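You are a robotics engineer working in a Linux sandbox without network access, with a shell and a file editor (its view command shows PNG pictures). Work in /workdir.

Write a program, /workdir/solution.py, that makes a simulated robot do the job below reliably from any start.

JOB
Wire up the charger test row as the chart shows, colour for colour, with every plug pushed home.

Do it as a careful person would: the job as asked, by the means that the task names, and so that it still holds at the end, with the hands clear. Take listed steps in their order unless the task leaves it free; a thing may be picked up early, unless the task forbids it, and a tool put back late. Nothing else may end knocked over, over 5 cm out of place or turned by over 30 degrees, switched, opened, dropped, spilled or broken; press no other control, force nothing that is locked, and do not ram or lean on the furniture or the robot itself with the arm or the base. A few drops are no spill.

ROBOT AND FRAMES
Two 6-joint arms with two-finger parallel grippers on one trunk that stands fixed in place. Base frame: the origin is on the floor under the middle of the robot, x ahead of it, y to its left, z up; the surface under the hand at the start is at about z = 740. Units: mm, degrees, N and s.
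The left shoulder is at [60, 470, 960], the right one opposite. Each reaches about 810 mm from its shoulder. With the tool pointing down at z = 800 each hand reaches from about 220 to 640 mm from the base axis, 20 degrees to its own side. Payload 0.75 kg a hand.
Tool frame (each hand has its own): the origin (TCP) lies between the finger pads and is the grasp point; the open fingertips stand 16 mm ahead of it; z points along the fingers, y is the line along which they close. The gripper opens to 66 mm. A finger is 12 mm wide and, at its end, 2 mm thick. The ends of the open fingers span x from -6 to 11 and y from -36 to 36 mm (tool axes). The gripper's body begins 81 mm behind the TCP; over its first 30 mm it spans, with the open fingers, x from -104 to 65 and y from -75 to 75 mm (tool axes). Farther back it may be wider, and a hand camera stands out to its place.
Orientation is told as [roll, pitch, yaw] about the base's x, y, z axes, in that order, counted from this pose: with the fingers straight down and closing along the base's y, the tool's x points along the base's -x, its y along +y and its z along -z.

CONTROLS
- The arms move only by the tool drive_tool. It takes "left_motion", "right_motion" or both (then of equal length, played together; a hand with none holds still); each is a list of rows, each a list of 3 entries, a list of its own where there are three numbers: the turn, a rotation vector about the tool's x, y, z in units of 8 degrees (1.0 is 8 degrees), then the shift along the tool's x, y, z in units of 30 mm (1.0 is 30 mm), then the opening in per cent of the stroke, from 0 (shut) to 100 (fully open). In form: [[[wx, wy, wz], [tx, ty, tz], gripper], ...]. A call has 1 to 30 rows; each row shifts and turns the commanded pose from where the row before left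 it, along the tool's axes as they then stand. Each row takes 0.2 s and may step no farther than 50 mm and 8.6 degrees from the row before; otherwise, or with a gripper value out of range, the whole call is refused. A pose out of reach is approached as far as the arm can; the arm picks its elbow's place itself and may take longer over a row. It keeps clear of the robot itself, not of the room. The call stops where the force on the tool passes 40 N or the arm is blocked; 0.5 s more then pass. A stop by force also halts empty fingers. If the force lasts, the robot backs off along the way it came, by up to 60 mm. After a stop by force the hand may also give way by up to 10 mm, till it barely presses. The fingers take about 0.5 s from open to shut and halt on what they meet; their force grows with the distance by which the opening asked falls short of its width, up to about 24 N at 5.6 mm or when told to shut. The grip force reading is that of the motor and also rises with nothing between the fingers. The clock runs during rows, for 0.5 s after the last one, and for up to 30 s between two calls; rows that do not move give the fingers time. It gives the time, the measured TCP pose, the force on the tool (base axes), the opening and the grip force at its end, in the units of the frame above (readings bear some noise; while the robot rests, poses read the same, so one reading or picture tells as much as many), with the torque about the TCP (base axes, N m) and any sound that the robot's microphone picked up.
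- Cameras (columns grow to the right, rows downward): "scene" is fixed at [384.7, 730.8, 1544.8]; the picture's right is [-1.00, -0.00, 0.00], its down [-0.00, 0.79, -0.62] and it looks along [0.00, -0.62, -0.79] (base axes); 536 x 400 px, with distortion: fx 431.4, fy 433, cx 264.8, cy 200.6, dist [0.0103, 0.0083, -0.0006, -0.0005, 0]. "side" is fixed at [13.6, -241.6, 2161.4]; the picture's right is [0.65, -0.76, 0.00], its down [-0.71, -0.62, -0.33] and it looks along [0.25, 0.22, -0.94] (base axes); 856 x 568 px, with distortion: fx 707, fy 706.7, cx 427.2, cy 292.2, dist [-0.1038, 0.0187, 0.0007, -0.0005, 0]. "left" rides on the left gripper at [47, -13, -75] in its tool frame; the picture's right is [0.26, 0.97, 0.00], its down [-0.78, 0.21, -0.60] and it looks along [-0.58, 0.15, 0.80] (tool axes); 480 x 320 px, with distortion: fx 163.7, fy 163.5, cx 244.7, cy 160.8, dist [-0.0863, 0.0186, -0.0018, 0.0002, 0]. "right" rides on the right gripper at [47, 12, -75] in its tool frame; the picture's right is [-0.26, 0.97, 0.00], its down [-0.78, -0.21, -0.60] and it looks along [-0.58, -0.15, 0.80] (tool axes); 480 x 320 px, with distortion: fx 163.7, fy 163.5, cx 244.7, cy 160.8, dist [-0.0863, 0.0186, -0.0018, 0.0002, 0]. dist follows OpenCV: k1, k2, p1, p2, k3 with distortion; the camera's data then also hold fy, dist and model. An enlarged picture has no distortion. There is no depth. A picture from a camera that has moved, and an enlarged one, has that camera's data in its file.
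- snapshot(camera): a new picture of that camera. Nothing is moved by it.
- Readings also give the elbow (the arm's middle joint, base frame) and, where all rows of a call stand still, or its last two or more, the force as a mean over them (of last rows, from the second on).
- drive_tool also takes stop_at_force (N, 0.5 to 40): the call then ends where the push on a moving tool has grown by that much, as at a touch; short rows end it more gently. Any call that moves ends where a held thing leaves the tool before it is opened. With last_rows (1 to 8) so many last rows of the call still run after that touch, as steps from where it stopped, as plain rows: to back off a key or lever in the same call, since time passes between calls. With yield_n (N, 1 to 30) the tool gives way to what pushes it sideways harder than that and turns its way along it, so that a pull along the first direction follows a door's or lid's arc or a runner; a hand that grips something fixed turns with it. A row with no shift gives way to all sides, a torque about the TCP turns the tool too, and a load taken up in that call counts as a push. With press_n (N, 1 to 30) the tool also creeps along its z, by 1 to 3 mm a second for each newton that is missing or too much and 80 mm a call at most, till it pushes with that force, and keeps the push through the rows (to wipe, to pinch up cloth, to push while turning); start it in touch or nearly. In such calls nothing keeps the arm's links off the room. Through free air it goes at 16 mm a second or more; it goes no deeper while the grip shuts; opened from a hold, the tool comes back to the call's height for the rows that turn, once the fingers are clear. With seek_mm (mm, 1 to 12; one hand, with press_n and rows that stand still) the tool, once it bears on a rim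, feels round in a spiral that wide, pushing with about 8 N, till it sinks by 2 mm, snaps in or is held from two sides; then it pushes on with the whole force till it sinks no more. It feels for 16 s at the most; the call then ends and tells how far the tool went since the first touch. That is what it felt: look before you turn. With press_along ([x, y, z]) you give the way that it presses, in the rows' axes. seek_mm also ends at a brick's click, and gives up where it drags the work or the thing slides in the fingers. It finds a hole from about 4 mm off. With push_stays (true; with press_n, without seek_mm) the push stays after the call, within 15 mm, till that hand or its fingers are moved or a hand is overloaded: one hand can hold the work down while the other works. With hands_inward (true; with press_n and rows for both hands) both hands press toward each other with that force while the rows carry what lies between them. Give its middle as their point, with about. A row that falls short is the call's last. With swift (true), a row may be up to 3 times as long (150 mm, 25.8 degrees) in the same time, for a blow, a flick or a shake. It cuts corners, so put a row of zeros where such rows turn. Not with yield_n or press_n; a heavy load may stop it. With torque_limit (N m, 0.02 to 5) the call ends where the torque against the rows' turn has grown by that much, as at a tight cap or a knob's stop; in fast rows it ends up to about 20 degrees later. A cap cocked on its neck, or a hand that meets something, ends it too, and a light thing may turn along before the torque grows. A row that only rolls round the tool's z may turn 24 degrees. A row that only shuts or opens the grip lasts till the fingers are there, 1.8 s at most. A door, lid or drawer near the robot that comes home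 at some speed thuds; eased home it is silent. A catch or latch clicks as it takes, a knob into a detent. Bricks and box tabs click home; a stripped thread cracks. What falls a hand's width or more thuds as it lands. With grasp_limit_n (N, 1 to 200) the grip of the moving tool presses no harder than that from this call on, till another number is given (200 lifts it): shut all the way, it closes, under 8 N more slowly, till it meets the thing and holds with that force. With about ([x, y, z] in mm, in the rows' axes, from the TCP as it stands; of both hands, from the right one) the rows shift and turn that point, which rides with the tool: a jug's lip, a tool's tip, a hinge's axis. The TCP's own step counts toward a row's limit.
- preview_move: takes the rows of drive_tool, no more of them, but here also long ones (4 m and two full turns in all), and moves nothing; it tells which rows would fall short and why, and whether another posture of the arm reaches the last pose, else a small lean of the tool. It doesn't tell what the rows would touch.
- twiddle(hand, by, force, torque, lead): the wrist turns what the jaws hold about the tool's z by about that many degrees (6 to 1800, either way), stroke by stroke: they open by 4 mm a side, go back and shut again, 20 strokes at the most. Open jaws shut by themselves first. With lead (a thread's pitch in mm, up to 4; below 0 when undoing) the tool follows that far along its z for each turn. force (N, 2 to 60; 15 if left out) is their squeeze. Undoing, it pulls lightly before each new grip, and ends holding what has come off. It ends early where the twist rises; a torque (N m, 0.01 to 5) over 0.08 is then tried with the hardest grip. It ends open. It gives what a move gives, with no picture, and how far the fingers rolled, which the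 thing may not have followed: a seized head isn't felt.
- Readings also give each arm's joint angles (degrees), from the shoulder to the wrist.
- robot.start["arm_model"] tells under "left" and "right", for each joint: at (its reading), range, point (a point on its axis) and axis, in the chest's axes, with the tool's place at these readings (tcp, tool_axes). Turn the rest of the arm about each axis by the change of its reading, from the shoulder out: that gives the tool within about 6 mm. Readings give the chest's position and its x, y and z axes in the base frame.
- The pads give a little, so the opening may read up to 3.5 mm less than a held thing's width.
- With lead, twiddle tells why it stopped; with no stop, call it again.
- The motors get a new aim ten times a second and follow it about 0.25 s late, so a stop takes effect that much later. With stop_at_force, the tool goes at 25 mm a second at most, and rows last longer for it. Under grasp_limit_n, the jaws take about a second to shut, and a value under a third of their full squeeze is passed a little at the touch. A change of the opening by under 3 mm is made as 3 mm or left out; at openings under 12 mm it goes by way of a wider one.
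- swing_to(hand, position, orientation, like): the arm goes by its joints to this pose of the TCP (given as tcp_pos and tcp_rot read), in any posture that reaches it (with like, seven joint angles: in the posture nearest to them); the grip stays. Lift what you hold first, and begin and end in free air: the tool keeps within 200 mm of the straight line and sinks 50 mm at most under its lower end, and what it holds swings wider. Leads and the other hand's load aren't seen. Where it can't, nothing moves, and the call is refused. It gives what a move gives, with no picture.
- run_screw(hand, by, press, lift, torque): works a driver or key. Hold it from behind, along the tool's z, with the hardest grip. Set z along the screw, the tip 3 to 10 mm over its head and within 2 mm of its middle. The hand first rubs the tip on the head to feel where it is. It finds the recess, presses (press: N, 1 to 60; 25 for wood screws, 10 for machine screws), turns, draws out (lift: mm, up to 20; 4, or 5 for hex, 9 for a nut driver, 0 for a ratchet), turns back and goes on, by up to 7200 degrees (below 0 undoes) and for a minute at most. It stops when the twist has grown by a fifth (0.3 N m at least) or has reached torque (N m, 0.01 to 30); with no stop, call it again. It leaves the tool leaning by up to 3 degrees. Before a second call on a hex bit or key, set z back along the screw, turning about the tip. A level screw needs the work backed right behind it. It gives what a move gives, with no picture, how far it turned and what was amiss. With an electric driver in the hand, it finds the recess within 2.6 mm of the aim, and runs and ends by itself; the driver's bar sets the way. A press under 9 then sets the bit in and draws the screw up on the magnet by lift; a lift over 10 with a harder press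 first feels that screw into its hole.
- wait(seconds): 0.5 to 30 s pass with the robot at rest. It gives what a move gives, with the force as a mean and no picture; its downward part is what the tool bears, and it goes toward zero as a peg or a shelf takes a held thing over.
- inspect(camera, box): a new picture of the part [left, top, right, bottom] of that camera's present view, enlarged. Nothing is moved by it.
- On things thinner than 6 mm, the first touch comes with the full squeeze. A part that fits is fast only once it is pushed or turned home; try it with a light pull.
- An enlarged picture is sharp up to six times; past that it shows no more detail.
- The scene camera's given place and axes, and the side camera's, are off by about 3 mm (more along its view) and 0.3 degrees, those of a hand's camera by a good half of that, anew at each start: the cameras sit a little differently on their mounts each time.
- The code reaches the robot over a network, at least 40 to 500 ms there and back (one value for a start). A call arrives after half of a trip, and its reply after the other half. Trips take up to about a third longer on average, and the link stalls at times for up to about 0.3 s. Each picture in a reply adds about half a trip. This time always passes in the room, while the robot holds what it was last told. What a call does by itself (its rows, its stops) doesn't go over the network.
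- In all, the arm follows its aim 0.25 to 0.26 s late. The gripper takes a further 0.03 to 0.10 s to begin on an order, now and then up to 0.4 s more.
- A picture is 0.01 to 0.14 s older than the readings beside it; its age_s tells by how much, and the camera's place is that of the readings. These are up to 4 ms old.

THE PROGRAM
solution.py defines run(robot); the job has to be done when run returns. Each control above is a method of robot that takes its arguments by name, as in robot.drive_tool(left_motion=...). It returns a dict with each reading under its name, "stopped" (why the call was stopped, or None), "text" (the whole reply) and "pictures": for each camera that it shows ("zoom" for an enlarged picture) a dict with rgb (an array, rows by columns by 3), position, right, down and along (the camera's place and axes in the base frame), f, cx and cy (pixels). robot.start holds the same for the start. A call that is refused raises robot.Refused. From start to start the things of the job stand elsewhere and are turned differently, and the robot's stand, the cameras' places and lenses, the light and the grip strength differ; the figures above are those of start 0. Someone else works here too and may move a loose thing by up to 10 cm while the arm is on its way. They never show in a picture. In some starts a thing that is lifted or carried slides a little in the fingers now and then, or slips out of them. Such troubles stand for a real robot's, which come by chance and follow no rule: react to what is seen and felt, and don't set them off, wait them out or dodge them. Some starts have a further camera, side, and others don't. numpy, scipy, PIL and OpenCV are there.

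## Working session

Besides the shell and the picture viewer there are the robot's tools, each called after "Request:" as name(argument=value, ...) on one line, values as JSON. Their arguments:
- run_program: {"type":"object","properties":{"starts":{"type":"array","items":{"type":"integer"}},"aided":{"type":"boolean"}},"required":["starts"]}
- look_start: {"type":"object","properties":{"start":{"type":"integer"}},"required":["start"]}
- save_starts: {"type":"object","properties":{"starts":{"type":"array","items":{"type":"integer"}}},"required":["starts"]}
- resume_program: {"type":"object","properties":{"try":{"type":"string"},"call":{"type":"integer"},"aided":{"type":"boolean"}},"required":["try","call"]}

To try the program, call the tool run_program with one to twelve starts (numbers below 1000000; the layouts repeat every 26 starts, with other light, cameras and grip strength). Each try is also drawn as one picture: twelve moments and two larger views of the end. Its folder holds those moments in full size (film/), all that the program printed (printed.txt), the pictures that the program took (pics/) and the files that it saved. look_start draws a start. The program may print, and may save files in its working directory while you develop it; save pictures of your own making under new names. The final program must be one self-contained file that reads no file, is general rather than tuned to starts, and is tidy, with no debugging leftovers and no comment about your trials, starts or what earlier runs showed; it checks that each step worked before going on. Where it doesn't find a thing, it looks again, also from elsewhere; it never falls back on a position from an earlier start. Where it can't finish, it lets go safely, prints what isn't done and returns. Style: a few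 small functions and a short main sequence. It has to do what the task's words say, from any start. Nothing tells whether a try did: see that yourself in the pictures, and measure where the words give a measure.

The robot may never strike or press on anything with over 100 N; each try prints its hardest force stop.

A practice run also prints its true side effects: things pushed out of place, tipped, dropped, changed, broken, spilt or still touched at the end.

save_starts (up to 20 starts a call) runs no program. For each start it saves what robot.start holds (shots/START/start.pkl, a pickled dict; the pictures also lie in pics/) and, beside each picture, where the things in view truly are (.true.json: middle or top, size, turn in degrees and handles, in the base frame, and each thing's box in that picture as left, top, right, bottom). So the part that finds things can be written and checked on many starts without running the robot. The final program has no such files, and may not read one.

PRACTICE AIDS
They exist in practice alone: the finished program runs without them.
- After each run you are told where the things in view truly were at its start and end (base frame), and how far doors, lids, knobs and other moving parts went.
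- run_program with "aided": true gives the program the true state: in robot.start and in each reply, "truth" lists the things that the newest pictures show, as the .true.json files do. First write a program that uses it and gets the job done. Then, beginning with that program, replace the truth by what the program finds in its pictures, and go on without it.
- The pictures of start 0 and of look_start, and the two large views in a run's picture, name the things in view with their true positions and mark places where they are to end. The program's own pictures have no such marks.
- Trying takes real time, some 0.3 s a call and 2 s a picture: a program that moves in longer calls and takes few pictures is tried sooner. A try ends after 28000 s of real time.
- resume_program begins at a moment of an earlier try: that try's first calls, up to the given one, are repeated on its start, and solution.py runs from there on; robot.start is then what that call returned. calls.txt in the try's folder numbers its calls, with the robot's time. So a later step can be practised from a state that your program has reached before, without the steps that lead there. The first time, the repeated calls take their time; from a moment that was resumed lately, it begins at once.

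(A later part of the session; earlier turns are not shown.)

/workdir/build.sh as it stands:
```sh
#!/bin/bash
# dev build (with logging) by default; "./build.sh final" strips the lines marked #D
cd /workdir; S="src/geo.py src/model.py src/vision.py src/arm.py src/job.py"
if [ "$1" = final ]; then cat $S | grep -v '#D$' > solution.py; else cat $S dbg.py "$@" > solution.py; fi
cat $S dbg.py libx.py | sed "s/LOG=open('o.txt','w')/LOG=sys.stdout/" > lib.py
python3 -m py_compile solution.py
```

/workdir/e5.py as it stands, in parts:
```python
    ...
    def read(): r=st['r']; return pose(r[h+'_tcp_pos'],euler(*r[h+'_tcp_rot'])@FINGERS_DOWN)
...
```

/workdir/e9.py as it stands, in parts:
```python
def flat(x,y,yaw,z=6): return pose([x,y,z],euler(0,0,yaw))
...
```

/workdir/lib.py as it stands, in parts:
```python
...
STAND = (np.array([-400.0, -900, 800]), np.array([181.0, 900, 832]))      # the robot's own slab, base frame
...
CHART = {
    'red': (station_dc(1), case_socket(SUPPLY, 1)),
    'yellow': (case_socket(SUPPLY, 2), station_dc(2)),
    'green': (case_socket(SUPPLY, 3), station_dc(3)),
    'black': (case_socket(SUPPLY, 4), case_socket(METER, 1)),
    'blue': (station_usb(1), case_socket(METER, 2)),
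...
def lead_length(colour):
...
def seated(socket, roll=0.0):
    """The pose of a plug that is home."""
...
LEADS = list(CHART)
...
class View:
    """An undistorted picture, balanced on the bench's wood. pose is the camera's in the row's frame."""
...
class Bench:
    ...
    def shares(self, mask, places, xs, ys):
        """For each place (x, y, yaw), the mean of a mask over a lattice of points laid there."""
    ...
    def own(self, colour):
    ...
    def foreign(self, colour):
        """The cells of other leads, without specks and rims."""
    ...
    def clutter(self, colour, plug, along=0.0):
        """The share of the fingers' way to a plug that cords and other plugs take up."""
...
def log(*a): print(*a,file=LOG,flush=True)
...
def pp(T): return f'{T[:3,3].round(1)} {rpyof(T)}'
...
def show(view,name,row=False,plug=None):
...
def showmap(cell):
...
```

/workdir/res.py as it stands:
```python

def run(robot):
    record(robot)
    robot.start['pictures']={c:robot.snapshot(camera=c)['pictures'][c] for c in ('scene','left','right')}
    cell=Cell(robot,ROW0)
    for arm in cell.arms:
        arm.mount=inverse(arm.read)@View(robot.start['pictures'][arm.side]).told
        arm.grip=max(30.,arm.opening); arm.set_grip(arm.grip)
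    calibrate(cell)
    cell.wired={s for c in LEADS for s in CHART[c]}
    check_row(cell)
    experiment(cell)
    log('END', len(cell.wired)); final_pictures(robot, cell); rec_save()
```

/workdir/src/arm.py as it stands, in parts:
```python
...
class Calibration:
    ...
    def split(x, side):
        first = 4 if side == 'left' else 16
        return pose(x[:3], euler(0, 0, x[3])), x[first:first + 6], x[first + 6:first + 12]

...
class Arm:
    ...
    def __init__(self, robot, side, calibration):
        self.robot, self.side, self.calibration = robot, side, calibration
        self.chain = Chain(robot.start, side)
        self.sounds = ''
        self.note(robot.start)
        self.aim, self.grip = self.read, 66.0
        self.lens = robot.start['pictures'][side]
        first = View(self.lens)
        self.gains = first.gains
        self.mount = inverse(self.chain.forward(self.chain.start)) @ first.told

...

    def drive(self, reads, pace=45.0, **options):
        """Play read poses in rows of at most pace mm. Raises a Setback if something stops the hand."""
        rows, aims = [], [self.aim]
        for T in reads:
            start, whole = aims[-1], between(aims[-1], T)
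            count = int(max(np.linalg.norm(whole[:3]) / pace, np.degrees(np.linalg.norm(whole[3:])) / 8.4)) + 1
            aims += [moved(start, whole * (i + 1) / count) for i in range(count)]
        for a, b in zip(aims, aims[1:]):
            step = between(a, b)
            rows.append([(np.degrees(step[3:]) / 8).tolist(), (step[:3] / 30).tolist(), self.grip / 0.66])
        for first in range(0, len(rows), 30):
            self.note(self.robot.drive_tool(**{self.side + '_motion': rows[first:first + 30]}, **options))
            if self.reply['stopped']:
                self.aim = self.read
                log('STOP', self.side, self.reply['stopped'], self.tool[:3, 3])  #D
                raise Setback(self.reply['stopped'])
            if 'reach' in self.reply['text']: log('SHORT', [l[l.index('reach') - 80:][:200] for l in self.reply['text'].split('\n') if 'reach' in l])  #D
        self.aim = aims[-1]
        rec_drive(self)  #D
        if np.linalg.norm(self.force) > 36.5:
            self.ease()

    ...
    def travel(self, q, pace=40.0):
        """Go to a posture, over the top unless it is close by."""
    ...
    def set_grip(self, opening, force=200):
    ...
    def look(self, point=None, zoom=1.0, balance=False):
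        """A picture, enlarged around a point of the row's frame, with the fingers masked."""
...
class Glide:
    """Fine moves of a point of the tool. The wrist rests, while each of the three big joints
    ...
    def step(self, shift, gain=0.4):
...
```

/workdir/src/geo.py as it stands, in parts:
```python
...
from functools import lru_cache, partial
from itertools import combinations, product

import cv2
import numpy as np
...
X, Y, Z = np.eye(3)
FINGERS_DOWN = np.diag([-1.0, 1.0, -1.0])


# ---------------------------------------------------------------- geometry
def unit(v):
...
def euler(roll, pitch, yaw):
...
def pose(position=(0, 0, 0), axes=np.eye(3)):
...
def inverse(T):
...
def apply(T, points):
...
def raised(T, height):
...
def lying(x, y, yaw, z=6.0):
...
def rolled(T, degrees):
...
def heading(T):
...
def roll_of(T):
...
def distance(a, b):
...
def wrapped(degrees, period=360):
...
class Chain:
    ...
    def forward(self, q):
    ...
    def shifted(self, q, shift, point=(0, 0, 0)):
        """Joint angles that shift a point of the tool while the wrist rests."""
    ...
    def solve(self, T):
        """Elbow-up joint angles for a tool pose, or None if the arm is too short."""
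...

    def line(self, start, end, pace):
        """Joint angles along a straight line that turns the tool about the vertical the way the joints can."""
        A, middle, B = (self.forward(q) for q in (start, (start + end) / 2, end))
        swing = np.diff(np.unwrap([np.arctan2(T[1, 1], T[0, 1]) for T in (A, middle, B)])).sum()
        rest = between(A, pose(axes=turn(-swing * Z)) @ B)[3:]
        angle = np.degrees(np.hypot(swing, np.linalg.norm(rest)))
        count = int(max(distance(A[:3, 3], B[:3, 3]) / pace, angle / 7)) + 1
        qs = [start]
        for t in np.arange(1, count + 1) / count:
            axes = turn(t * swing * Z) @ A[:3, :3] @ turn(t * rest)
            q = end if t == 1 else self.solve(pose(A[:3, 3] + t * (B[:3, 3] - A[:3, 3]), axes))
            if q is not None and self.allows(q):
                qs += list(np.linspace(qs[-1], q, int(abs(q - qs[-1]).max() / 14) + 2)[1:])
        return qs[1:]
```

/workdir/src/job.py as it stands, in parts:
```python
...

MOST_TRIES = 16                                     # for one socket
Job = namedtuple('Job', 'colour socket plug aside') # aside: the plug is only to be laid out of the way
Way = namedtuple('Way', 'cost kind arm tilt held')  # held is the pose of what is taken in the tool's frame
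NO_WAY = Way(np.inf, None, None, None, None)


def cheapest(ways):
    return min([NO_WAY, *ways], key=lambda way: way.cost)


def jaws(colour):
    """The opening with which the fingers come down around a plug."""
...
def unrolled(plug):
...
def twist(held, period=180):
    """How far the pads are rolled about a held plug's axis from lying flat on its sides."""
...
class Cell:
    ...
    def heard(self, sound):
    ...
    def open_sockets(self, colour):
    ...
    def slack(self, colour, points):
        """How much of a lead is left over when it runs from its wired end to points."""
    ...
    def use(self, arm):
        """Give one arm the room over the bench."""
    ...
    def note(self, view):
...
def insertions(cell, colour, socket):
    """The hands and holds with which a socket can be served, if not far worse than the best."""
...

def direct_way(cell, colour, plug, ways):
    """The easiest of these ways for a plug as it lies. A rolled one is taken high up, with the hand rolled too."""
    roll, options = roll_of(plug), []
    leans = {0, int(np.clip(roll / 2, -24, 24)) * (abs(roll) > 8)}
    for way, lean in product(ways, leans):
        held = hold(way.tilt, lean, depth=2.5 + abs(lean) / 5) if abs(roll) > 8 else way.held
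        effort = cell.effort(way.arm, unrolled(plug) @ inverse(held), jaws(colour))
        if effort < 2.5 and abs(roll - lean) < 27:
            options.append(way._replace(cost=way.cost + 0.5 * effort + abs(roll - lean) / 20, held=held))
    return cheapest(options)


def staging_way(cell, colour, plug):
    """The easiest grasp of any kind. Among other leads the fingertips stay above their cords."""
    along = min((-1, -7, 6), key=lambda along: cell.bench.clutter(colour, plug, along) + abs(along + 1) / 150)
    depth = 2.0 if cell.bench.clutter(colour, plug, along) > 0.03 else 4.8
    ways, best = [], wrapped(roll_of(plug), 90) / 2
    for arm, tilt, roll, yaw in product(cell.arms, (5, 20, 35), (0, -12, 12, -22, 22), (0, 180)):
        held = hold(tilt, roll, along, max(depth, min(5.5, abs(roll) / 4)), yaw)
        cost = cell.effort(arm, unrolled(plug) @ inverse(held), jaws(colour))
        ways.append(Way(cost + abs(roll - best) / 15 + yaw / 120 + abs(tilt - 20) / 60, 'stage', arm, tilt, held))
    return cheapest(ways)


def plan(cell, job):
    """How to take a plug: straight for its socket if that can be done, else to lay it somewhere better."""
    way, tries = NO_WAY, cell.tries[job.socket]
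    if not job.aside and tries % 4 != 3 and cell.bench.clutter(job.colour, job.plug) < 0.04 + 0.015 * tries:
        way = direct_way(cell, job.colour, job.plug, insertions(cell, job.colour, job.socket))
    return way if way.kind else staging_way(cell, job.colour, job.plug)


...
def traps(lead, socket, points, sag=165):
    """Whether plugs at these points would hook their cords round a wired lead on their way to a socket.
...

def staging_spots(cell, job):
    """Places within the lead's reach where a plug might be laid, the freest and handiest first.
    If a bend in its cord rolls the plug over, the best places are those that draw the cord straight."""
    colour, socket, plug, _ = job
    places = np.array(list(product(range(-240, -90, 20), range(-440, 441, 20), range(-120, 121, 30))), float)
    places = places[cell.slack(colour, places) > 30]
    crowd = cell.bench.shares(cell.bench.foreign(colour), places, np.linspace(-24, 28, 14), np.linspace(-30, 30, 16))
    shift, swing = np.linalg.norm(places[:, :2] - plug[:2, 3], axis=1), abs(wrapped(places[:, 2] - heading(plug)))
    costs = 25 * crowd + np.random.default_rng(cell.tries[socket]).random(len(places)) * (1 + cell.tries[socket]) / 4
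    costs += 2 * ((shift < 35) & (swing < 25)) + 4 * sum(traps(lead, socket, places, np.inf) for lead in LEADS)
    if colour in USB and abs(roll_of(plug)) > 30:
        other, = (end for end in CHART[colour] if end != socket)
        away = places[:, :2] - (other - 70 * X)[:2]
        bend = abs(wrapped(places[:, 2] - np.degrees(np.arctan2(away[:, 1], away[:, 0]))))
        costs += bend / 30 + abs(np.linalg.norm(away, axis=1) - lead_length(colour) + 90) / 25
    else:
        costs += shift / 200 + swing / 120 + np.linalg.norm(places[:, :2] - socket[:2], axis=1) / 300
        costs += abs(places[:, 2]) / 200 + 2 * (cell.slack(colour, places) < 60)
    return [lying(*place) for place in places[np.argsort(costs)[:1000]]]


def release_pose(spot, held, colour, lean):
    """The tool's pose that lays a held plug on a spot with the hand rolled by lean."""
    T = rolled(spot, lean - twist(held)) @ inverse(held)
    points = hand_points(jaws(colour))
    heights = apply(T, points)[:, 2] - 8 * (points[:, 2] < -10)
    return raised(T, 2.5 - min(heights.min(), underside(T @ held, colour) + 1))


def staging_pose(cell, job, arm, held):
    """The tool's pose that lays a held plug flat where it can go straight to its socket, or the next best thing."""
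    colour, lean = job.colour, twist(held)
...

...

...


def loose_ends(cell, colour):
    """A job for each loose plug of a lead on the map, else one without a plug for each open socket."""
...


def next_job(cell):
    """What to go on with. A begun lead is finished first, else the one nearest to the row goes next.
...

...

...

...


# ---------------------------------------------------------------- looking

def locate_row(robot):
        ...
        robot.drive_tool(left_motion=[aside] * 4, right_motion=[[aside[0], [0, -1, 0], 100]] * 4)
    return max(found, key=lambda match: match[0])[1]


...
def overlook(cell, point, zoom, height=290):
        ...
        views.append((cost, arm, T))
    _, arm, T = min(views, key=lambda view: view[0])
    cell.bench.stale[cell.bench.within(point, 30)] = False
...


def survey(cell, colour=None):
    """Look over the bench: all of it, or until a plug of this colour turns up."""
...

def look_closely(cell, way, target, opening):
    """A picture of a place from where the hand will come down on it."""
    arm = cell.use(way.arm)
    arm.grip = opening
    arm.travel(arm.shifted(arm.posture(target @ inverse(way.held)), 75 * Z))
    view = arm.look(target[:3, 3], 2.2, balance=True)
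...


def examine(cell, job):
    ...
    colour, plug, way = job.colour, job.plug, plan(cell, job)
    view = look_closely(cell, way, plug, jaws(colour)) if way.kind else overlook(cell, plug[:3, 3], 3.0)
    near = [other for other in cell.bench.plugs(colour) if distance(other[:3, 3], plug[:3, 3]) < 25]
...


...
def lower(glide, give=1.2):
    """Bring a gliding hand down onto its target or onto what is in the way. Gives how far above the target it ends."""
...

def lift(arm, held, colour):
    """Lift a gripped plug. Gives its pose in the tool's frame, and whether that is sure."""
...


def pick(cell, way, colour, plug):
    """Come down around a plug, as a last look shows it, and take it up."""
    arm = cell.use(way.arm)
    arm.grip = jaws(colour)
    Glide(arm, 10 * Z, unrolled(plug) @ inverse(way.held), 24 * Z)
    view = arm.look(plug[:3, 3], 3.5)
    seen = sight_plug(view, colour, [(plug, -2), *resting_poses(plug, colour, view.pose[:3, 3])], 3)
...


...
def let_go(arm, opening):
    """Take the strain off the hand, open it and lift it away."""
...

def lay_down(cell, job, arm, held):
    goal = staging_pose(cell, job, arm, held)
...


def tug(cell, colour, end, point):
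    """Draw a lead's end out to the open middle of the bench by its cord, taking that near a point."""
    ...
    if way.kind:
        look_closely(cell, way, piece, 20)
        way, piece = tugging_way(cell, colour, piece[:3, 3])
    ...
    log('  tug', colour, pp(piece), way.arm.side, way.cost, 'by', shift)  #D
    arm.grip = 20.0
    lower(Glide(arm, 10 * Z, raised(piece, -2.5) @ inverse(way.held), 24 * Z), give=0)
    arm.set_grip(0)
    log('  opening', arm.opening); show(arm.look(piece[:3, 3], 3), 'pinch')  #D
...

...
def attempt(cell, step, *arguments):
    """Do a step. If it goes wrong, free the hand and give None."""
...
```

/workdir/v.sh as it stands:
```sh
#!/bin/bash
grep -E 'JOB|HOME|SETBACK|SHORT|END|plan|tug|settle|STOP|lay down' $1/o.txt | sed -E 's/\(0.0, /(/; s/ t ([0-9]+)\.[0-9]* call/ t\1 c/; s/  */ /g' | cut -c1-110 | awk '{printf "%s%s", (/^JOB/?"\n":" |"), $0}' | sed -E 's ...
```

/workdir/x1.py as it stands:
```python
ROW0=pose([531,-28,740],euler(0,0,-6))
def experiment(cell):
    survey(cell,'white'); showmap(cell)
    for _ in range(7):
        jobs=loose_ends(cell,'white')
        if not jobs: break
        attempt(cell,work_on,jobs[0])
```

```bash
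cd /workdir && cp -r src old/src5 && python3 - <<'E'
g=open('src/geo.py').read()
g=g.replace('''    def line(self, start, end, pace):
        """Joint angles along a straight line that turns the tool about the vertical the way the joints can."""
        A, middle, B = (self.forward(q) for q in (start, (start + end) / 2, end))
        swing = np.diff(np.unwrap([np.arctan2(T[1, 1], T[0, 1]) for T in (A, middle, B)])).sum()
''','''    def swing(self, start, end):
        """How far the joints turn the tool about the vertical between two postures, in radians."""
        poses = (self.forward(q) for q in np.linspace(start, end, 4))
        return np.diff(np.unwrap([np.arctan2(T[1, 1], T[0, 1]) for T in poses])).sum()

    def line(self, start, end, pace):
        """Joint angles along a straight line that turns the tool about the vertical the way the joints can."""
        A, B, swing = self.forward(start), self.forward(end), self.swing(start, end)
''')
open('src/geo.py','w').write(g)
a=open('src/arm.py').read()
a=a.replace('''    def drive(self, reads''','''    def winds(self, A, B):
        """Whether the hand would go the long way round between two poses, winding up a cord that it holds."""
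        start, end = self.solve(A), self.solve(B)
        return start is not None and end is not None and abs(self.chain.swing(start, end)) > 0.95 * np.pi

    def drive(self, reads''')
open('src/arm.py','w').write(a)

s=open('src/job.py').read()
s=s.replace('''def direct_way(cell, colour, plug, ways):
    """The easiest of these ways for a plug as it lies. A rolled one is taken high up, with the hand rolled too."""
    roll, options = roll_of(plug), []
''','''def direct_way(cell, job, ways):
    """The easiest of these ways for a plug as it lies. A rolled one is taken high up, with the hand rolled too."""
    roll, options = roll_of(job.plug), []
''')
s=s.replace('''        effort = cell.effort(way.arm, unrolled(plug) @ inverse(held), jaws(colour))
        if effort < 2.5 and abs(roll - lean) < 27:
''','''        T = unrolled(job.plug) @ inverse(held)
        effort = cell.effort(way.arm, T, jaws(job.colour))
        if effort < 2.5 and abs(roll - lean) < 27 and not way.arm.winds(T, seated(job.socket) @ inverse(way.held)):
''')
s=s.replace("direct_way(cell, job.colour, job.plug, insertions(","direct_way(cell, job, insertions(")
a=s.index('def staging_spots'); b=s.index('def release_pose')
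s=s[:a]+'''def crowding(cell, colour, places):
    """How much of the room that a plug and the fingers need at these places is taken by other leads."""
    return cell.bench.shares(cell.bench.foreign(colour), places, np.linspace(-24, 28, 14), np.linspace(-30, 30, 16))


def staging_spots(cell, job):
    """Places within the lead's reach where a plug might be laid, the freest and handiest first.
    A cord keeps a sharp bend, so the plug should point away from where its cord comes from."""
    colour, socket, plug, _ = job
    places = np.array(list(product(range(-240, -90, 20), range(-440, 441, 20), range(-90, 91, 30))), float)
    places = places[cell.slack(colour, places) > 60]
    shift, trail = (places[:, :2] - apply(plug, -back * X)[:2] for back in (0, 120))
    shift, swing = np.linalg.norm(shift, axis=1), abs(wrapped(places[:, 2] - heading(plug)))
    bend = wrapped(places[:, 2] - np.degrees(np.arctan2(trail[:, 1], trail[:, 0])))
    chance = np.random.default_rng(cell.tries[socket]).random(len(places)) * (1 + cell.tries[socket]) / 4
    costs = (25 * crowding(cell, colour, places) + shift / 200 + (bend / 90) ** 2 + 2 * ((shift < 35) & (swing < 25))
             + np.linalg.norm(places[:, :2] - socket[:2], axis=1) / 300 + abs(places[:, 2]) / 200 + chance
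             + 4 * sum(traps(lead, socket, places, np.inf) for lead in LEADS))
    return [lying(*place) for place in places[np.argsort(costs)[:1000]]]


'''+s[b:]
a=s.index('def staging_pose'); b=s.index('def loose_ends')
s=s[:a]+'''def release_leans(cell, job, held):
    """How the hand should be rolled as it lets a plug go, so that the plug falls flat. The best first."""
    lean = twist(held)
    if abs(lean) > 70:
        lean = -np.copysign(90, roll_of(job.plug)) * (-1) ** (cell.tries[job.socket] // 3)
    return np.clip(lean, [-45, -20], [45, 20])


def staging_pose(cell, job, arm, held):
    """The tool's pose that lays a held plug flat where it can go straight to its socket, or the next best thing."""
    colour, leans = job.colour, release_leans(cell, job, held)
    spots, ways = staging_spots(cell, job), insertions(cell, colour, job.socket)
    start = release_pose(lying(*job.plug[:2, 3], heading(job.plug)), held, colour, 0)

    def is_handy(spot):
        jobs = (job._replace(plug=spot @ pose(axes=euler(0, 0, off))) for off in (0, -20, 20))
        return all(direct_way(cell, turned, ways).cost < cheapest(ways).cost + 1.2 for turned in jobs)

    for (count, choosy), lean in product(((200, True), (30, False), (1000, False)), leans):
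        for spot in spots[:count]:
            T = release_pose(spot, held, colour, lean)
            if cell.effort(arm, T, jaws(colour), 6) < 2 and not arm.winds(start, T) and (not choosy or is_handy(spot)):
                return T
    return start


def stretching_poses(cell, job, arm, held):
    """The tool's poses just short of and beyond where a lead with one wired end goes taut, or None."""
    colour, options = job.colour, [(np.inf, None)]
    for end, lean, yaw in product(set(CHART[colour]) & cell.wired, release_leans(cell, job, held), range(95, 266, 5)):
        spots = [lying(end[0] - 36, end[1], yaw) @ pose((lead_length(colour) + more) * X) for more in (-85, 15)]
        start, stop = poses = [release_pose(spot, held, colour, lean) for spot in spots]
        cost = sum(cell.effort(arm, T, jaws(colour), 6) for T in poses) - abs(lean) / 15
        if cost < 3 and not arm.winds(arm.tool, start):
            middle = (spots[0] + spots[1])[:3, 3] / 2
            options.append((cost + 15 * crowding(cell, colour, (*middle[:2], yaw))[0] + distance(middle, job.socket) / 100, poses))
    return min(options, key=lambda option: option[0])[1]


'''+s[b:]
a=s.index('def next_job'); b=s.index('# ---------------------------------------------------------------- looking')
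s=s[:a]+'''def pull(job):
    """How far a plug's way to its socket draws its lead along. Below 0 it folds the cord back."""
    return (job.socket[1] - job.plug[1, 3]) * (1 if job.socket == CHART[job.colour][0] else -1)


def next_job(cell):
    """What to go on with. A begun lead is finished first, else the one nearest to the row goes next.
    No plug is to be shut in under another's socket or trapped in another's loop."""
    jobs = [job for colour in LEADS for job in loose_ends(cell, colour)]
    found = [job for job in jobs if job.plug is not None]

    def victims(job):
        return [other for other in found if cell.tries[other.socket] < 3
                and len(cell.open_sockets(job.colour)) == 2 and traps(job.colour, other.socket, other.plug[:3, 3])]

    def cost(job):
        colour, socket, plug, _ = job
        shuts_in = any(other.colour != colour and other.plug[0, 3] > -70 and abs(other.plug[1, 3] - socket[1]) < 90
                       for other in found)
        total = (2 * len(cell.open_sockets(colour)) - 3 * (colour == cell.lead) + 1.5 * max(0, cell.tries[socket] - 3)
                 + 5 * shuts_in + 2 * bool(victims(job)))
        if plug is None:
            return total + 2
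        trapped = any(traps(lead, socket, plug[:3, 3]) for lead in LEADS if not cell.open_sockets(lead))
        by_stand = (cell.row @ plug)[0, 3] < STAND[1][0] + 40
        return total + 10 * cell.bench.clutter(colour, plug) - plug[0, 3] / 60 + 1.5 * by_stand + 3 * trapped

    if cell.hanging or not jobs:
        return cell.hanging.pop() if cell.hanging else None
    job = min(jobs, key=cost)
    if job.plug is not None:
        job = min((end for end in found if end.colour == job.colour), key=lambda end: cost(end) - max(0, pull(end)) / 60)
    cell.lead = job.colour
    for victim in sorted(victims(job), key=cost):
        pulling = [end for end in found if end.colour == victim.colour and pull(end) > 80 and cell.tries[end.socket] < 2]
        return (pulling + [victim])[0]._replace(aside=True)
    return job


'''+s[b:]
a=s.index('def lay_down'); b=s.index('def tug(')
s=s[:a]+'''def stretch(arm, held, start, stop):
    """Draw the kinks out of a cord, with a grip so light that the plug slides out before the wired end would."""
    glide = Glide(arm, held[:3, 3], start, 14 * Z)
    lower(glide, give=1.5)
    arm.set_grip(0, force=3)
    with suppress(Setback):
        for target in np.linspace(glide.target, apply(stop, glide.point), 16)[1:]:
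            glide.target = target
            glide.step(-glide.error)
            log('    s', glide.error, arm.force, arm.opening)  #D
    show(arm.look((arm.tool @ held)[:3, 3], 2), 'stretched')  #D


def lay_down(cell, job, arm, held):
    """Lay a held plug where it is handier. One that its cord keeps on its side has its cord straightened."""
    job = job._replace(plug=rolled(unrolled(arm.tool @ held), roll_of(job.plug)))
    poses = stretching_poses(cell, job, arm, held) if abs(twist(held)) > 60 else None
    if poses:
        log('  stretch', pp(poses[0] @ held), 'twist', twist(held))  #D
        stretch(arm, held, *poses)
    else:
        goal = staging_pose(cell, job, arm, held)
        log('  lay down', pp(goal @ held), 'twist', twist(held))  #D
        lower(Glide(arm, held[:3, 3], goal, 14 * Z), give=1.5)
    spot = (arm.tool @ held)[:3, 3]
    let_go(arm, jaws(job.colour))
    view = arm.look(spot, 1.6, balance=True)
    cell.note(view)
    show(view, 'laid_' + job.colour)  #D


'''+s[b:]
open('src/job.py','w').write(s)
E
sed -i 's/|lay down/|lay down|stretch/' v.sh; ./build.sh && python3 t1.py; ./build.sh res.py x1.py
```

```text
('red', (0.0, 219.5, 33.9)) False 0.06330323219299316
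red 219.5 [-77.2  69.8   6. ] [  0.   0. -90.] ['green', 'black'] stage [-100.   220.     7.5] [ 0.  0. 60.] 0.1
orange -219.5 [-48.8 -66.8   6. ] [ 0.  0. 70.] ['black', 'blue'] stage [-100.  -160.     8.4] [ 0.  0. 90.] 0.1
('blue', (0.0, -139.5, 33.9)) True 0.09051346778869629
red 219.5 [-99.8  24.8   6. ] [  0.   0. -90.] ['green', 'black'] stage [-100.   160.     7.5] [0. 0. 0.] 0.1
yellow 27.0 [-149.2 -416.2    6. ] [  0.   0. -90.] ['orange'] stage [-100.   -80.     7.5] [0. 0. 0.] 0.1
yellow 179.5 [-149.2  -80.2    6. ] [ 0.  0. 90.] ['black', 'white'] stage [-220.   140.     7.5] [ 0.  0. 90.] 0.2
black 99.5 [-144.8  245.8    6. ] [  0.   0. 100.] ['red'] stage [-160.   200.     7.5] [ 0.  0. 90.] 0.1
blue -139.5 [-128.2 -270.8    6. ] [  0.   0. -80.] ['orange'] stage [-100.  -200.     7.5] [  0.   0. -30.] 0.1
white -179.5 [-153.8   96.2    6. ] [  0.   0. -90.] ['yellow', 'black'] stage [-200.  -120.     7.5] [  0.   0. -90.] 0.2
white -27.0 [-92.2 431.2   6. ] [ 0.  0. 90.] ['red'] stage [-100.   -60.     7.5] [  0.   0. -60.] 0.1
orange -219.5 [-61.2  -8.2   6. ] [ 0.  0. 90.] ['black', 'blue'] stage [-100.  -200.     7.5] [  0.   0. -60.] 0.1
('green', (0.0, 139.5, 33.9)) True 0.07590460777282715
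red 219.5 [-98.2  46.8   6. ] [  0.   0. -90.] ['green', 'black'] stage [-140.   260.     7.5] [ 0.  0. 60.] 0.1
yellow 179.5 [-144.8  -53.2    6. ] [ 0.  0. 70.] ['black', 'white'] stage [-200.     0.     7.5] [ 0.  0. 90.] 0.2
green 139.5 [-95.2 325.2   6. ] [ 0.  0. 90.] ['red'] stage [-100.     0.     7.5] [  0.   0. -60.] 0.1
black -99.5 [-123.8 -209.8    6. ] [  0.   0. -80.] ['orange'] stage [-160.  -200.     7.5] [  0.   0. -90.] 0.1
white -179.5 [-155.2    7.8    6. ] [  0.   0. -70.] ['yellow', 'black'] stage [-200.  -120.     7.5] [  0.   0. -90.] 0.2
orange -219.5 [-48.2 -45.2   6. ] [ 0.  0. 90.] ['black', 'blue'] stage [-100.  -340.     7.5] [  0.   0. -60.] 0.1
33.0
```

Request:
resume_program(try="017_start0", call=1070)

```text
start 0: the program ran to its end; ended at 1799 s after 214 calls; force stops 0; side effects: none; picture: runs/022_start0/film.png
truly, at the start (base frame, mm): red lead middle [474.0, 213.0, 743.0]; red plug middle [488.0, 375.0, 746.0], turned -5.0 degrees; red plug middle [459.0, 50.0, 746.0], turned 175.0 degrees; yellow lead middle [306.0, -99.0, 743.0]; yellow plug middle [274.0, 66.0, 746.0], turned 13.0 degrees; yellow plug middle [325.0, -266.0, 746.0], turned -176.0 degrees; green lead middle [345.0, -122.0, 742.0]; green plug middle [332.0, 194.0, 746.0], turned 2.0 degrees; green plug middle [358.0, -437.0, 746.0], turned -178.0 degrees; black lead middle [440.0, -62.0, 743.0]; black plug middle [418.0, 134.0, 746.0], turned 5.0 degrees; black plug middle [493.0, -252.0, 746.0], turned -157.0 degrees; blue lead middle [303.0, 128.0, 742.0]; blue plug middle [340.0, 442.0, 746.0], turned -7.0 degrees; blue plug middle [267.0, -185.0, 746.0], turned 173.0 degrees; white lead middle [355.0, 158.0, 744.0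]
truly, at the end (base frame, mm): red lead middle [462.0, 268.0, 760.0]; red plug middle [552.0, 319.0, 770.0], turned -96.0 degrees; red plug middle [539.0, 194.0, 775.0], turned -95.0 degrees; yellow lead middle [455.0, 91.0, 766.0]; yellow plug middle [535.0, 155.0, 774.0], turned 85.0 degrees; yellow plug middle [518.0, 3.0, 770.0], turned 84.0 degrees; green lead middle [388.0, -80.0, 752.0]; green plug middle [531.0, 115.0, 774.0], turned -94.0 degrees; green plug middle [486.0, -313.0, 770.0], turned -97.0 degrees; black lead middle [407.0, 15.0, 762.0]; black plug middle [522.0, 76.0, 772.0], turned -97.0 degrees; black plug middle [436.0, -14.0, 751.0], turned -49.0 degrees; blue lead middle [303.0, 128.0, 742.0]; blue plug middle [340.0, 442.0, 746.0], turned -7.0 degrees; blue plug middle [267.0, -185.0, 746.0], turned 173.0 degrees; white lead middle [354.0, -49.0, 758.0]
```

```bash
cd /workdir && ./v.sh runs/022_start0 400; grep -E 'HEARD|    s ' runs/022_start0/o.txt | head -50 | cut -c1-100; python3 mont.py m.png 4 400 267 $(ls runs/022_start0/d0*{laid,stretched}* | sort | head -10) runs/022_start0/end_scene.jpg
```

```text
JOB white (-27, 68) [-190 -17 6] [0 0 0] try 0 t1544 c 48 | plan stage left 0 (20, 0) lies -89 clutter 0 | lay down [-120 -120 25] [-44 0 -90] twist 89
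JOB white (-27, 68) False try 1 t1584 c 71
JOB white (-27, 68) [-165 -62 6] [0 0 -30] try 1 t1591 c 74 | plan stage right 0 (20, 0) lies 89 clutter 5 | stretch [-188 38 15] [-109 0 125] twist 89
JOB white (-27, 68) [-254 125 6] [0 0 130] try 2 t1641 c 113 | plan stage left 0 (20, -22) lies 51 clutter 10 | lay down [-120 -120 24] [134 -0 -90] twist -89
JOB white (-27, 68) [-36 -126 6] [0 0 -30] try 3 t1688 c 137 | plan stage right 3 (20, -12) lies 7 clutter 1 | lay down [-100 -140 7] [-0 -0 -60] twist -6
JOB white (-27, 68) [-97 -145 6] [0 0 -60] try 4 t1725 c 161 | plan insert right 0 (30, 0) lies 1 clutter 0 | SETBACK the plug has shifted in the fingers | lay down [-140 -20 8] [0 0 30] twist -3
JOB white (-27, 68) [-163 -137 6] [0 0 -70] try 5 t1764 c 190 | plan stage right 0 (20, 0) lies -0 clutter 12 | lay down [-120 -120 7] [-0 0 -30] twist 0 |END 10

    s [ 0.75 -0.59 -1.65] [ -8.1 -13.8   4.9] 11.8
    s [ 0.07 -1.66 -1.1 ] [ -6.7 -13.7   4.7] 11.8
    s [1.09 0.49 0.06] [ -8.2 -14.4   5.2] 11.8
    s [ 0.61 -0.64  0.41] [ -7.4 -15.1   5. ] 11.8
    s [0.87 0.1  0.55] [ -8.4 -16.8   4. ] 11.8
    s [ 0.98 -0.32 -0.01] [ -7.6 -15.6   4.6] 11.8
    s [ 0.87 -1.36 -0.58] [ -5.6 -15.3   5.8] 11.8
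    s [ 2.46 -2.04 -1.65] [ -6.9 -16.9   5.5] 11.8
    s [ 3.49 -2.01 -0.48] [ -6.9 -17.8   5.4] 11.8
    s [ 4.38 -2.66 -1.03] [ -3.8 -18.1   5.2] 11.8
  HEARD pop right 1632.2
    s [-6.35  2.36  1.32] [ -8.3 -14.2   5.3] 11.8
    s [-1.1   1.53  0.96] [ -9.3 -16.9   4.6] 11.8
    s [-1.92  1.13  0.13] [ -6.6 -16.3   5.5] 11.8
    s [-2.35  1.07  0.58] [ -7.1 -17.    5. ] 11.8
    s [-1.04 -0.4  -0.58] [ -7.1 -16.9   5.8] 11.8
  HEARD pop right 1742.4
```

View /workdir/m.png

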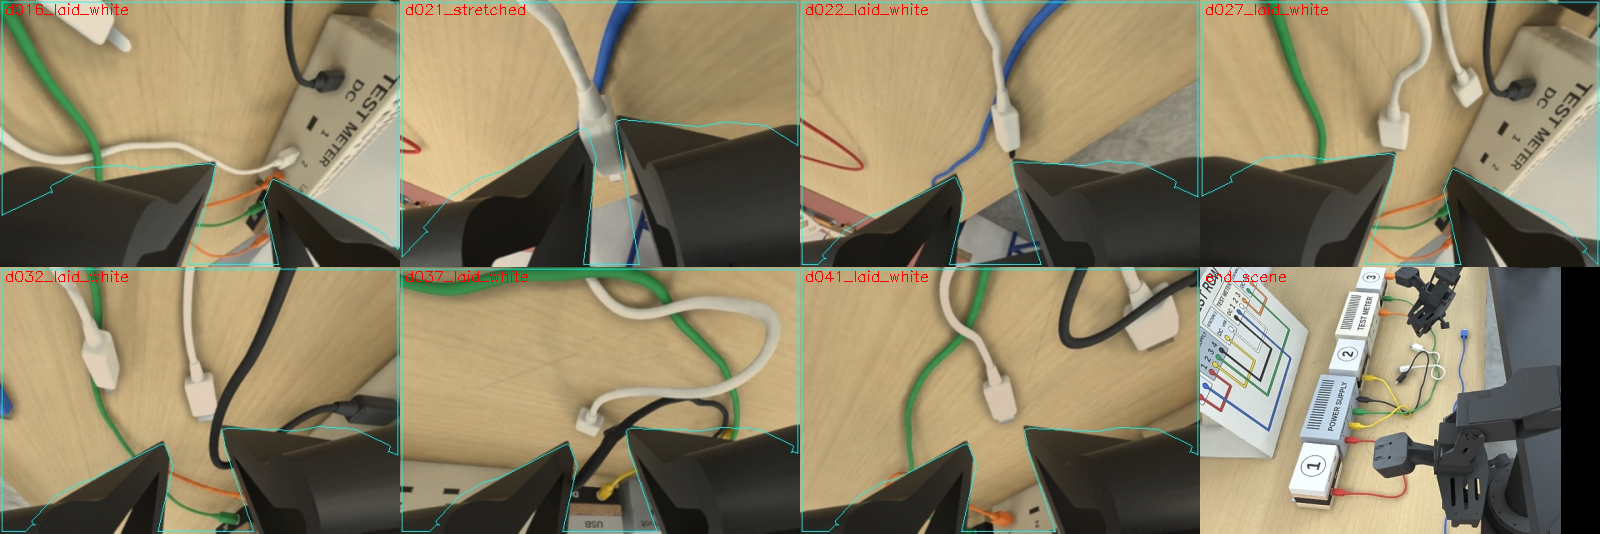

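```bash
cd /workdir && python3 mont.py m.png 3 500 333 runs/022_start0/d03[2-7]*; grep -A22 'try 4' runs/022_start0/o.txt | cut -c1-150
```

```text
JOB white (0.0, -27.0, 68.0) [ -97.8 -145.2    6. ] [  0.   0. -60.]  try 4 t 1725.8 call 161
  sight white [-100.9 -141.6    6. ] [  1.    3.2 -60.8] 48 0.89 merit 30.4 under -0.7
    [d033]
  plan insert right 0.1 (30, 0) lies 1.0 clutter 0
  sight white [-100.6 -141.5    6. ] [  0.8   1.3 -60.7] 43 0.83 merit 28.3 under -0.3
    [d034]
    l [ 0.09  1.27 13.62] [ 0.06 -0.5  -1.52] [-10.4 -11.2   5.3]
    l [0.88 1.1  7.  ] [-0.18 -0.72 -2.09] [-11.9 -12.6   4.8]
    l [0.8 0.5 4.2] [-0.56 -1.13 -2.42] [ -8.4 -11.5   4.2]
    l [-0.58  1.08  0.89] [-0.41 -1.58 -2.47] [ -9.6 -14.1   5.3]
  lowered [-0.58  1.08  0.89] [-0.41 -1.58 -2.47]
  held white [-2.9  0.1 16.1] [-176.5  -29.7 -180. ] 13 0.62 merit 5.1 open 17.3 moved [ 0.38  1.39  1.06  2.98 -0.48  0.36]
    [d035]
  insert cost 0.27765828876552345 roll 0
  HEARD pop right 1742.4
  cal (263, 0.68) [ 55.3  45.6  62.4 -31.8  64.1  70.3]
    g [-23.14   1.38   0.12] [-0.51 -1.23 -3.4 ] [-12.3 -16.6   3.1]
    g [-19.16   0.66  -3.64] [-1.4  -1.57 -4.64] [-13.5 -17.6   3. ]
    g [-16.57   0.37  -4.27] [-1.36 -1.82 -5.28] [-11.3 -14.4   2.7]
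  held white [-3.  -0.2 17.3] [-177.4  -21.  -179.6] 14 0.44 merit 1.9 open 17.3 moved [ 0.66 -0.26 -0.93 -0.71 -8.59  0.12]
    [d036]
  SETBACK the plug has shifted in the fingers
  lay down [-140.   -20.     8.2] [ 0.  0. 30.] twist -3.538564549533973
```

View /workdir/m.png

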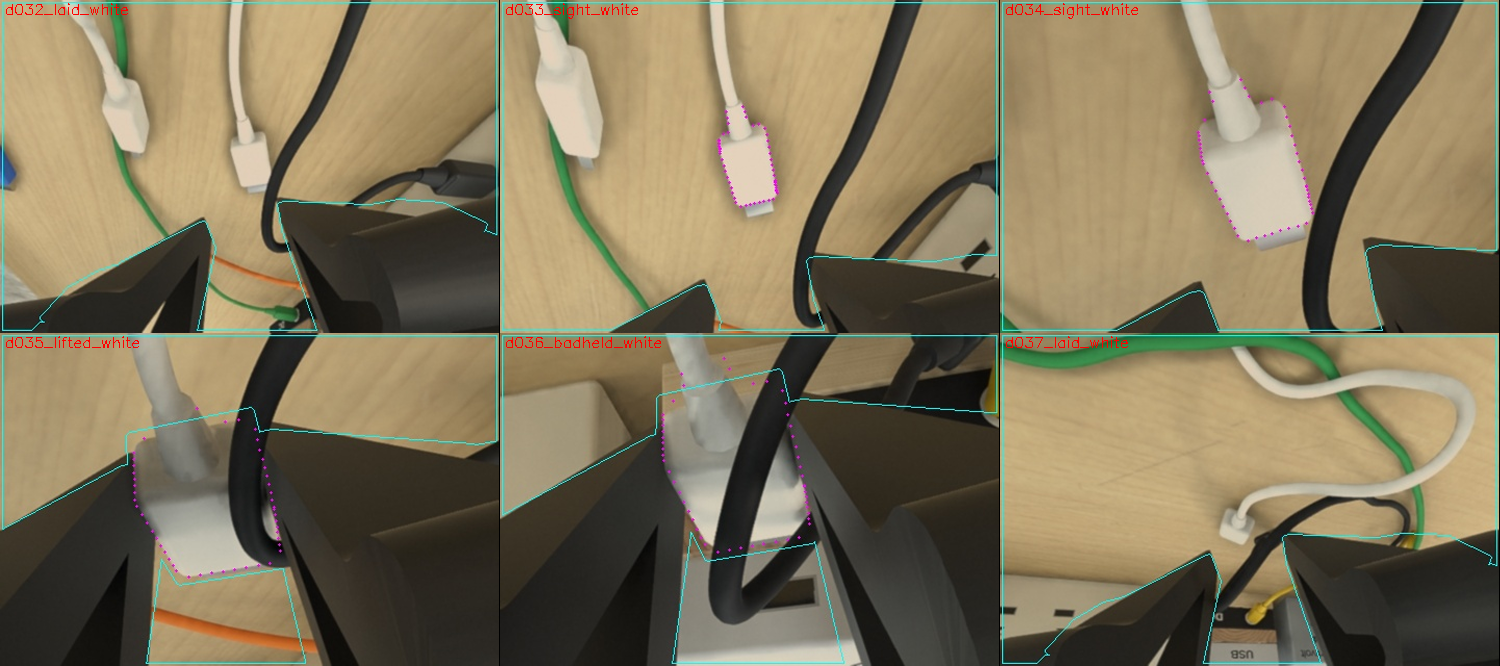

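```bash
cd /workdir && python3 - <<'E'
s=open('src/job.py').read()
s=s.replace("""    return [lying(*place) for place in places[np.argsort(costs)[:1000]]]
""","""    return [(costs[i], lying(*places[i])) for i in np.argsort(costs)[:1500]]
""").replace('''    """Places within the lead's reach where a plug might be laid, the freest and handiest first.''','''    """Costs and poses of places within the lead's reach where a plug might be laid, the cheapest first.''')
a=s.index('def release_leans'); b=s.index('def loose_ends')
s=s[:a]+'''def staging_pose(cell, job, arm, held):
    """The tool's pose that lays a held plug flat where it can go straight to its socket, or the next best thing."""
    colour, lean, ways = job.colour, twist(held), insertions(cell, job.colour, job.socket)
    if abs(lean) > 70:
        lean = -np.copysign(90, roll_of(job.plug)) * (-1) ** (cell.tries[job.socket] // 3)
    start = release_pose(lying(*job.plug[:2, 3], heading(job.plug)), held, colour, 0)

    def unhandy(spot):
        jobs = (job._replace(plug=spot @ pose(axes=euler(0, 0, off))) for off in (0, -20, 20))
        return sum(direct_way(cell, turned, ways).cost >= cheapest(ways).cost + 1.2 for turned in jobs)

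    least, best = np.inf, start
    for cost, spot in staging_spots(cell, job):
        for most, extra in ((45, 0), (20, 1))[:1 + (abs(lean) > 20)]:
            if cost + extra < least:
                T = release_pose(spot, held, colour, np.clip(lean, -most, most))
                if cell.effort(arm, T, jaws(colour), margin=6) < 2 and not arm.winds(start, T):
                    least, best = min((least, best), (cost + extra + 0.9 * unhandy(spot), T), key=first)
    return best


def stretching_poses(cell, job, arm, held):
    """The tool's poses just short of and beyond where a lead with one wired end goes taut, or None."""
    colour, options = job.colour, [(np.inf, None)]
    for end, lean, yaw in product(set(CHART[colour]) & cell.wired, (45, -45, 25, -25), range(95, 266, 5)):
        spots = [lying(end[0] - 36, end[1], yaw) @ pose((lead_length(colour) + more) * X) for more in (-85, 15)]
        poses = [release_pose(spot, held, colour, lean) for spot in spots]
        cost = sum(cell.effort(arm, T, jaws(colour), margin=6) for T in poses) - abs(lean) / 10
        if cost < 1 and not arm.winds(arm.tool, poses[0]):
            x, y, _ = middle = (spots[0] + 2 * spots[1])[:3, 3] / 3
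            options.append((cost + 25 * crowding(cell, colour, (x, y, yaw))[0] + distance(middle, job.socket) / 100, poses))
    return min(options, key=first)[1]


'''+s[b:]
s=s.replace("key=lambda option: option[0]","key=first").replace("key=lambda match: match[0]","key=first").replace("key=lambda view: view[0]","key=first")
a=s.index('def stretch('); b=s.index('def lay_down')
s=s[:a]+'''def stretch(arm, held, start, stop):
    """Draw the kinks out of a cord, until the hand is felt to lag by a pull of a few newtons."""
    glide, lags = Glide(arm, held[:3, 3], start, 14 * Z), []
    lower(glide, give=1.5)
    way = apply(stop, glide.point) - glide.target
    while len(lags) < 4 or len(lags) < 25 and lags[-1] < np.median(lags) + 4:
        glide.target = glide.target + way / 25
        glide.step(-glide.error)
        lags.append((glide.push - glide.error) @ unit(way))
        log('    s', glide.error, arm.force, round(lags[-1], 1))  #D


'''+s[b:]
s=s.replace("""    ways, best = [], wrapped(roll_of(plug), 90) / 2
""","""    ways, best = [], (roll_of(plug) if abs(roll_of(plug)) < 52 else wrapped(roll_of(plug), 90)) / 2
""")
s=s.replace('''    """Come down around a plug, as a last look shows it, and take it up."""
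    arm = cell.use(way.arm)
    arm.grip = jaws(colour)
    Glide(arm, 10 * Z, unrolled(plug) @ inverse(way.held), 24 * Z)
''','''    """Come down around a plug, as a last look shows it, and take it up."""
    arm = cell.use(way.arm)
    dive(arm, unrolled(plug) @ inverse(way.held), jaws(colour))
''')
s=s.replace('''def lift(arm, held''','''def dive(arm, goal, opening):
    """Go to just over a pose with the jaws nearly shut, so that they part the cords that hang there, and open them."""
    arm.grip = WEDGE
    glide = Glide(arm, 10 * Z, goal, 24 * Z)
    arm.set_grip(opening)
    return glide


def lift(arm, held''')
s=s.replace("""    arm.grip = 20.0
    lower(Glide(arm, 10 * Z, raised(piece, -2.5) @ inverse(way.held), 24 * Z), give=0)
""","""    lower(dive(arm, raised(piece, -2.5) @ inverse(way.held), 20), give=0)
""")
s=s.replace("def look_closely(cell, way, target, opening):","def look_closely(cell, way, target):").replace("    arm.grip = opening\n    arm.travel(arm.shifted(","    arm.grip = WEDGE\n    arm.travel(arm.shifted(")
s=s.replace("look_closely(cell, way, plug, jaws(colour))","look_closely(cell, way, plug)").replace("look_closely(cell, way, piece, 20)","look_closely(cell, way, piece)")
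s=s.replace("""MOST_TRIES = 16                                     # for one socket
Job = namedtuple('Job', 'colour socket plug aside') # aside: the plug is only to be laid out of the way
Way = namedtuple('Way', 'cost kind arm tilt held')  # held is the pose of what is taken in the tool's frame
""","""MOST_TRIES = 16                                         # for one socket
WEDGE = 6.0                                             # an opening that neither pinches nor gathers cords
Job = namedtuple('Job', 'colour socket plug aside')     # aside: the plug is only to be laid out of the way
Way = namedtuple('Way', 'cost kind arm tilt held')      # held is the pose of what is taken in the tool's frame
""")
s=s.replace("""    return min([NO_WAY, *ways], key=lambda way: way.cost)""","""    return min([NO_WAY, *ways], key=first)""")
open('src/job.py','w').write(s)
g=open('src/geo.py').read()
g=g.replace("from itertools import combinations, product\n","from itertools import combinations, product\nfrom operator import itemgetter\n").replace("FINGERS_DOWN = np.diag([-1.0, 1.0, -1.0])\n","FINGERS_DOWN = np.diag([-1.0, 1.0, -1.0])\nfirst = itemgetter(0)\n")
open('src/geo.py','w').write(g)
a=open('src/arm.py').read()
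a=a.replace("first = 4 if side == 'left' else 16\n        return pose(x[:3], euler(0, 0, x[3])), x[first:first + 6], x[first + 6:first + 12]","own = x[4:16] if side == 'left' else x[16:]\n        return pose(x[:3], euler(0, 0, x[3])), own[:6], own[6:]")
a=a.replace("""        first = View(self.lens)
        self.gains = first.gains
        self.mount = inverse(self.chain.forward(self.chain.start)) @ first.told""","""        view = View(self.lens)
        self.gains = view.gains
        self.mount = inverse(self.chain.forward(self.chain.start)) @ view.told""")
a=a.replace("for first in range(0, len(rows), 30):","for i in range(0, len(rows), 30):").replace("rows[first:first + 30]","rows[i:i + 30]")
open('src/arm.py','w').write(a)
E
grep -n 'first' src/*.py | grep -v '"""' | grep -v key=first; ./build.sh && python3 t1.py | tail -19 | cut -c1-130; cat > x1.py <<'E'
ROW0=pose([531,-28,740],euler(0,0,-6))
def experiment(cell):
    survey(cell,'white'); showmap(cell)
    for _ in range(7):
        jobs=loose_ends(cell,'white')
        if not jobs or cell.heard('pop'): break
        attempt(cell,work_on,jobs[0])
E
./build.sh res.py x1.py
```

```text
src/geo.py:14:first = itemgetter(0)
red 219.5 [-77.2  69.8   6. ] [  0.   0. -90.] ['green', 'black'] stage [-100.   220.     7.5] [ 0.  0. 60.] 0.1
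orange -219.5 [-48.8 -66.8   6. ] [ 0.  0. 70.] ['black', 'blue'] stage [-100.  -160.     8.4] [ 0.  0. 90.] 0.1
('blue', (0.0, -139.5, 33.9)) True 0.062073707580566406
red 219.5 [-99.8  24.8   6. ] [  0.   0. -90.] ['green', 'black'] stage [-100.   160.     7.5] [0. 0. 0.] 0.1
yellow 27.0 [-149.2 -416.2    6. ] [  0.   0. -90.] ['orange'] stage [-100.   -80.     7.5] [0. 0. 0.] 0.1
yellow 179.5 [-149.2  -80.2    6. ] [ 0.  0. 90.] ['black', 'white'] stage [-220.   140.     7.5] [ 0.  0. 90.] 0.1
black 99.5 [-144.8  245.8    6. ] [  0.   0. 100.] ['red'] stage [-160.   200.     7.5] [ 0.  0. 90.] 0.1
blue -139.5 [-128.2 -270.8    6. ] [  0.   0. -80.] ['orange'] stage [-100.  -200.     7.5] [  0.   0. -30.] 0.1
white -179.5 [-153.8   96.2    6. ] [  0.   0. -90.] ['yellow', 'black'] stage [-200.  -120.     7.5] [  0.   0. -90.] 0.1
white -27.0 [-92.2 431.2   6. ] [ 0.  0. 90.] ['red'] stage [-100.   -60.     7.5] [  0.   0. -60.] 0.1
orange -219.5 [-61.2  -8.2   6. ] [ 0.  0. 90.] ['black', 'blue'] stage [-100.  -200.     7.5] [  0.   0. -60.] 0.1
('green', (0.0, 139.5, 33.9)) True 0.06875276565551758
red 219.5 [-98.2  46.8   6. ] [  0.   0. -90.] ['green', 'black'] stage [-140.   260.     7.5] [ 0.  0. 60.] 0.1
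yellow 179.5 [-144.8  -53.2    6. ] [ 0.  0. 70.] ['black', 'white'] stage [-200.    20.     7.5] [ 0.  0. 60.] 0.2
green 139.5 [-95.2 325.2   6. ] [ 0.  0. 90.] ['red'] stage [-100.     0.     7.5] [  0.   0. -60.] 0.1
black -99.5 [-123.8 -209.8    6. ] [  0.   0. -80.] ['orange'] stage [-160.  -200.     7.5] [  0.   0. -90.] 0.1
white -179.5 [-155.2    7.8    6. ] [  0.   0. -70.] ['yellow', 'black'] stage [-200.  -120.     7.5] [  0.   0. -90.] 0.1
orange -219.5 [-48.2 -45.2   6. ] [ 0.  0. 90.] ['black', 'blue'] stage [-100.  -340.     7.5] [  0.   0. -60.] 0.1
33.0
```

Request:
resume_program(try="017_start0", call=1070)

```text
start 0: the program ran to its end; ended at 1696 s after 142 calls; force stops 0; side effects: none; picture: runs/023_start0/film.png
truly, at the start (base frame, mm): red lead middle [474.0, 213.0, 743.0]; red plug middle [488.0, 375.0, 746.0], turned -5.0 degrees; red plug middle [459.0, 50.0, 746.0], turned 175.0 degrees; yellow lead middle [306.0, -99.0, 743.0]; yellow plug middle [274.0, 66.0, 746.0], turned 13.0 degrees; yellow plug middle [325.0, -266.0, 746.0], turned -176.0 degrees; green lead middle [345.0, -122.0, 742.0]; green plug middle [332.0, 194.0, 746.0], turned 2.0 degrees; green plug middle [358.0, -437.0, 746.0], turned -178.0 degrees; black lead middle [440.0, -62.0, 743.0]; black plug middle [418.0, 134.0, 746.0], turned 5.0 degrees; black plug middle [493.0, -252.0, 746.0], turned -157.0 degrees; blue lead middle [303.0, 128.0, 742.0]; blue plug middle [340.0, 442.0, 746.0], turned -7.0 degrees; blue plug middle [267.0, -185.0, 746.0], turned 173.0 degrees; white lead middle [355.0, 158.0, 744.0]
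truly, at the end (base frame, mm): red lead middle [462.0, 268.0, 760.0]; red plug middle [552.0, 319.0, 770.0], turned -96.0 degrees; red plug middle [539.0, 194.0, 775.0], turned -95.0 degrees; yellow lead middle [454.0, 90.0, 770.0]; yellow plug middle [535.0, 155.0, 774.0], turned 84.0 degrees; yellow plug middle [518.0, 3.0, 770.0], turned 84.0 degrees; green lead middle [385.0, -91.0, 751.0]; green plug middle [531.0, 114.0, 774.0], turned -94.0 degrees; green plug middle [486.0, -313.0, 770.0], turned -97.0 degrees; black lead middle [443.0, 17.0, 758.0]; black plug middle [523.0, 76.0, 774.0], turned -97.0 degrees; black plug middle [505.0, -123.0, 774.0], turned -97.0 degrees; blue lead middle [303.0, 128.0, 742.0]; blue plug middle [340.0, 442.0, 746.0], turned -7.0 degrees; blue plug middle [267.0, -185.0, 746.0], turned 173.0 degrees; white lead middle [313.0, -329.0, 756.0]
```

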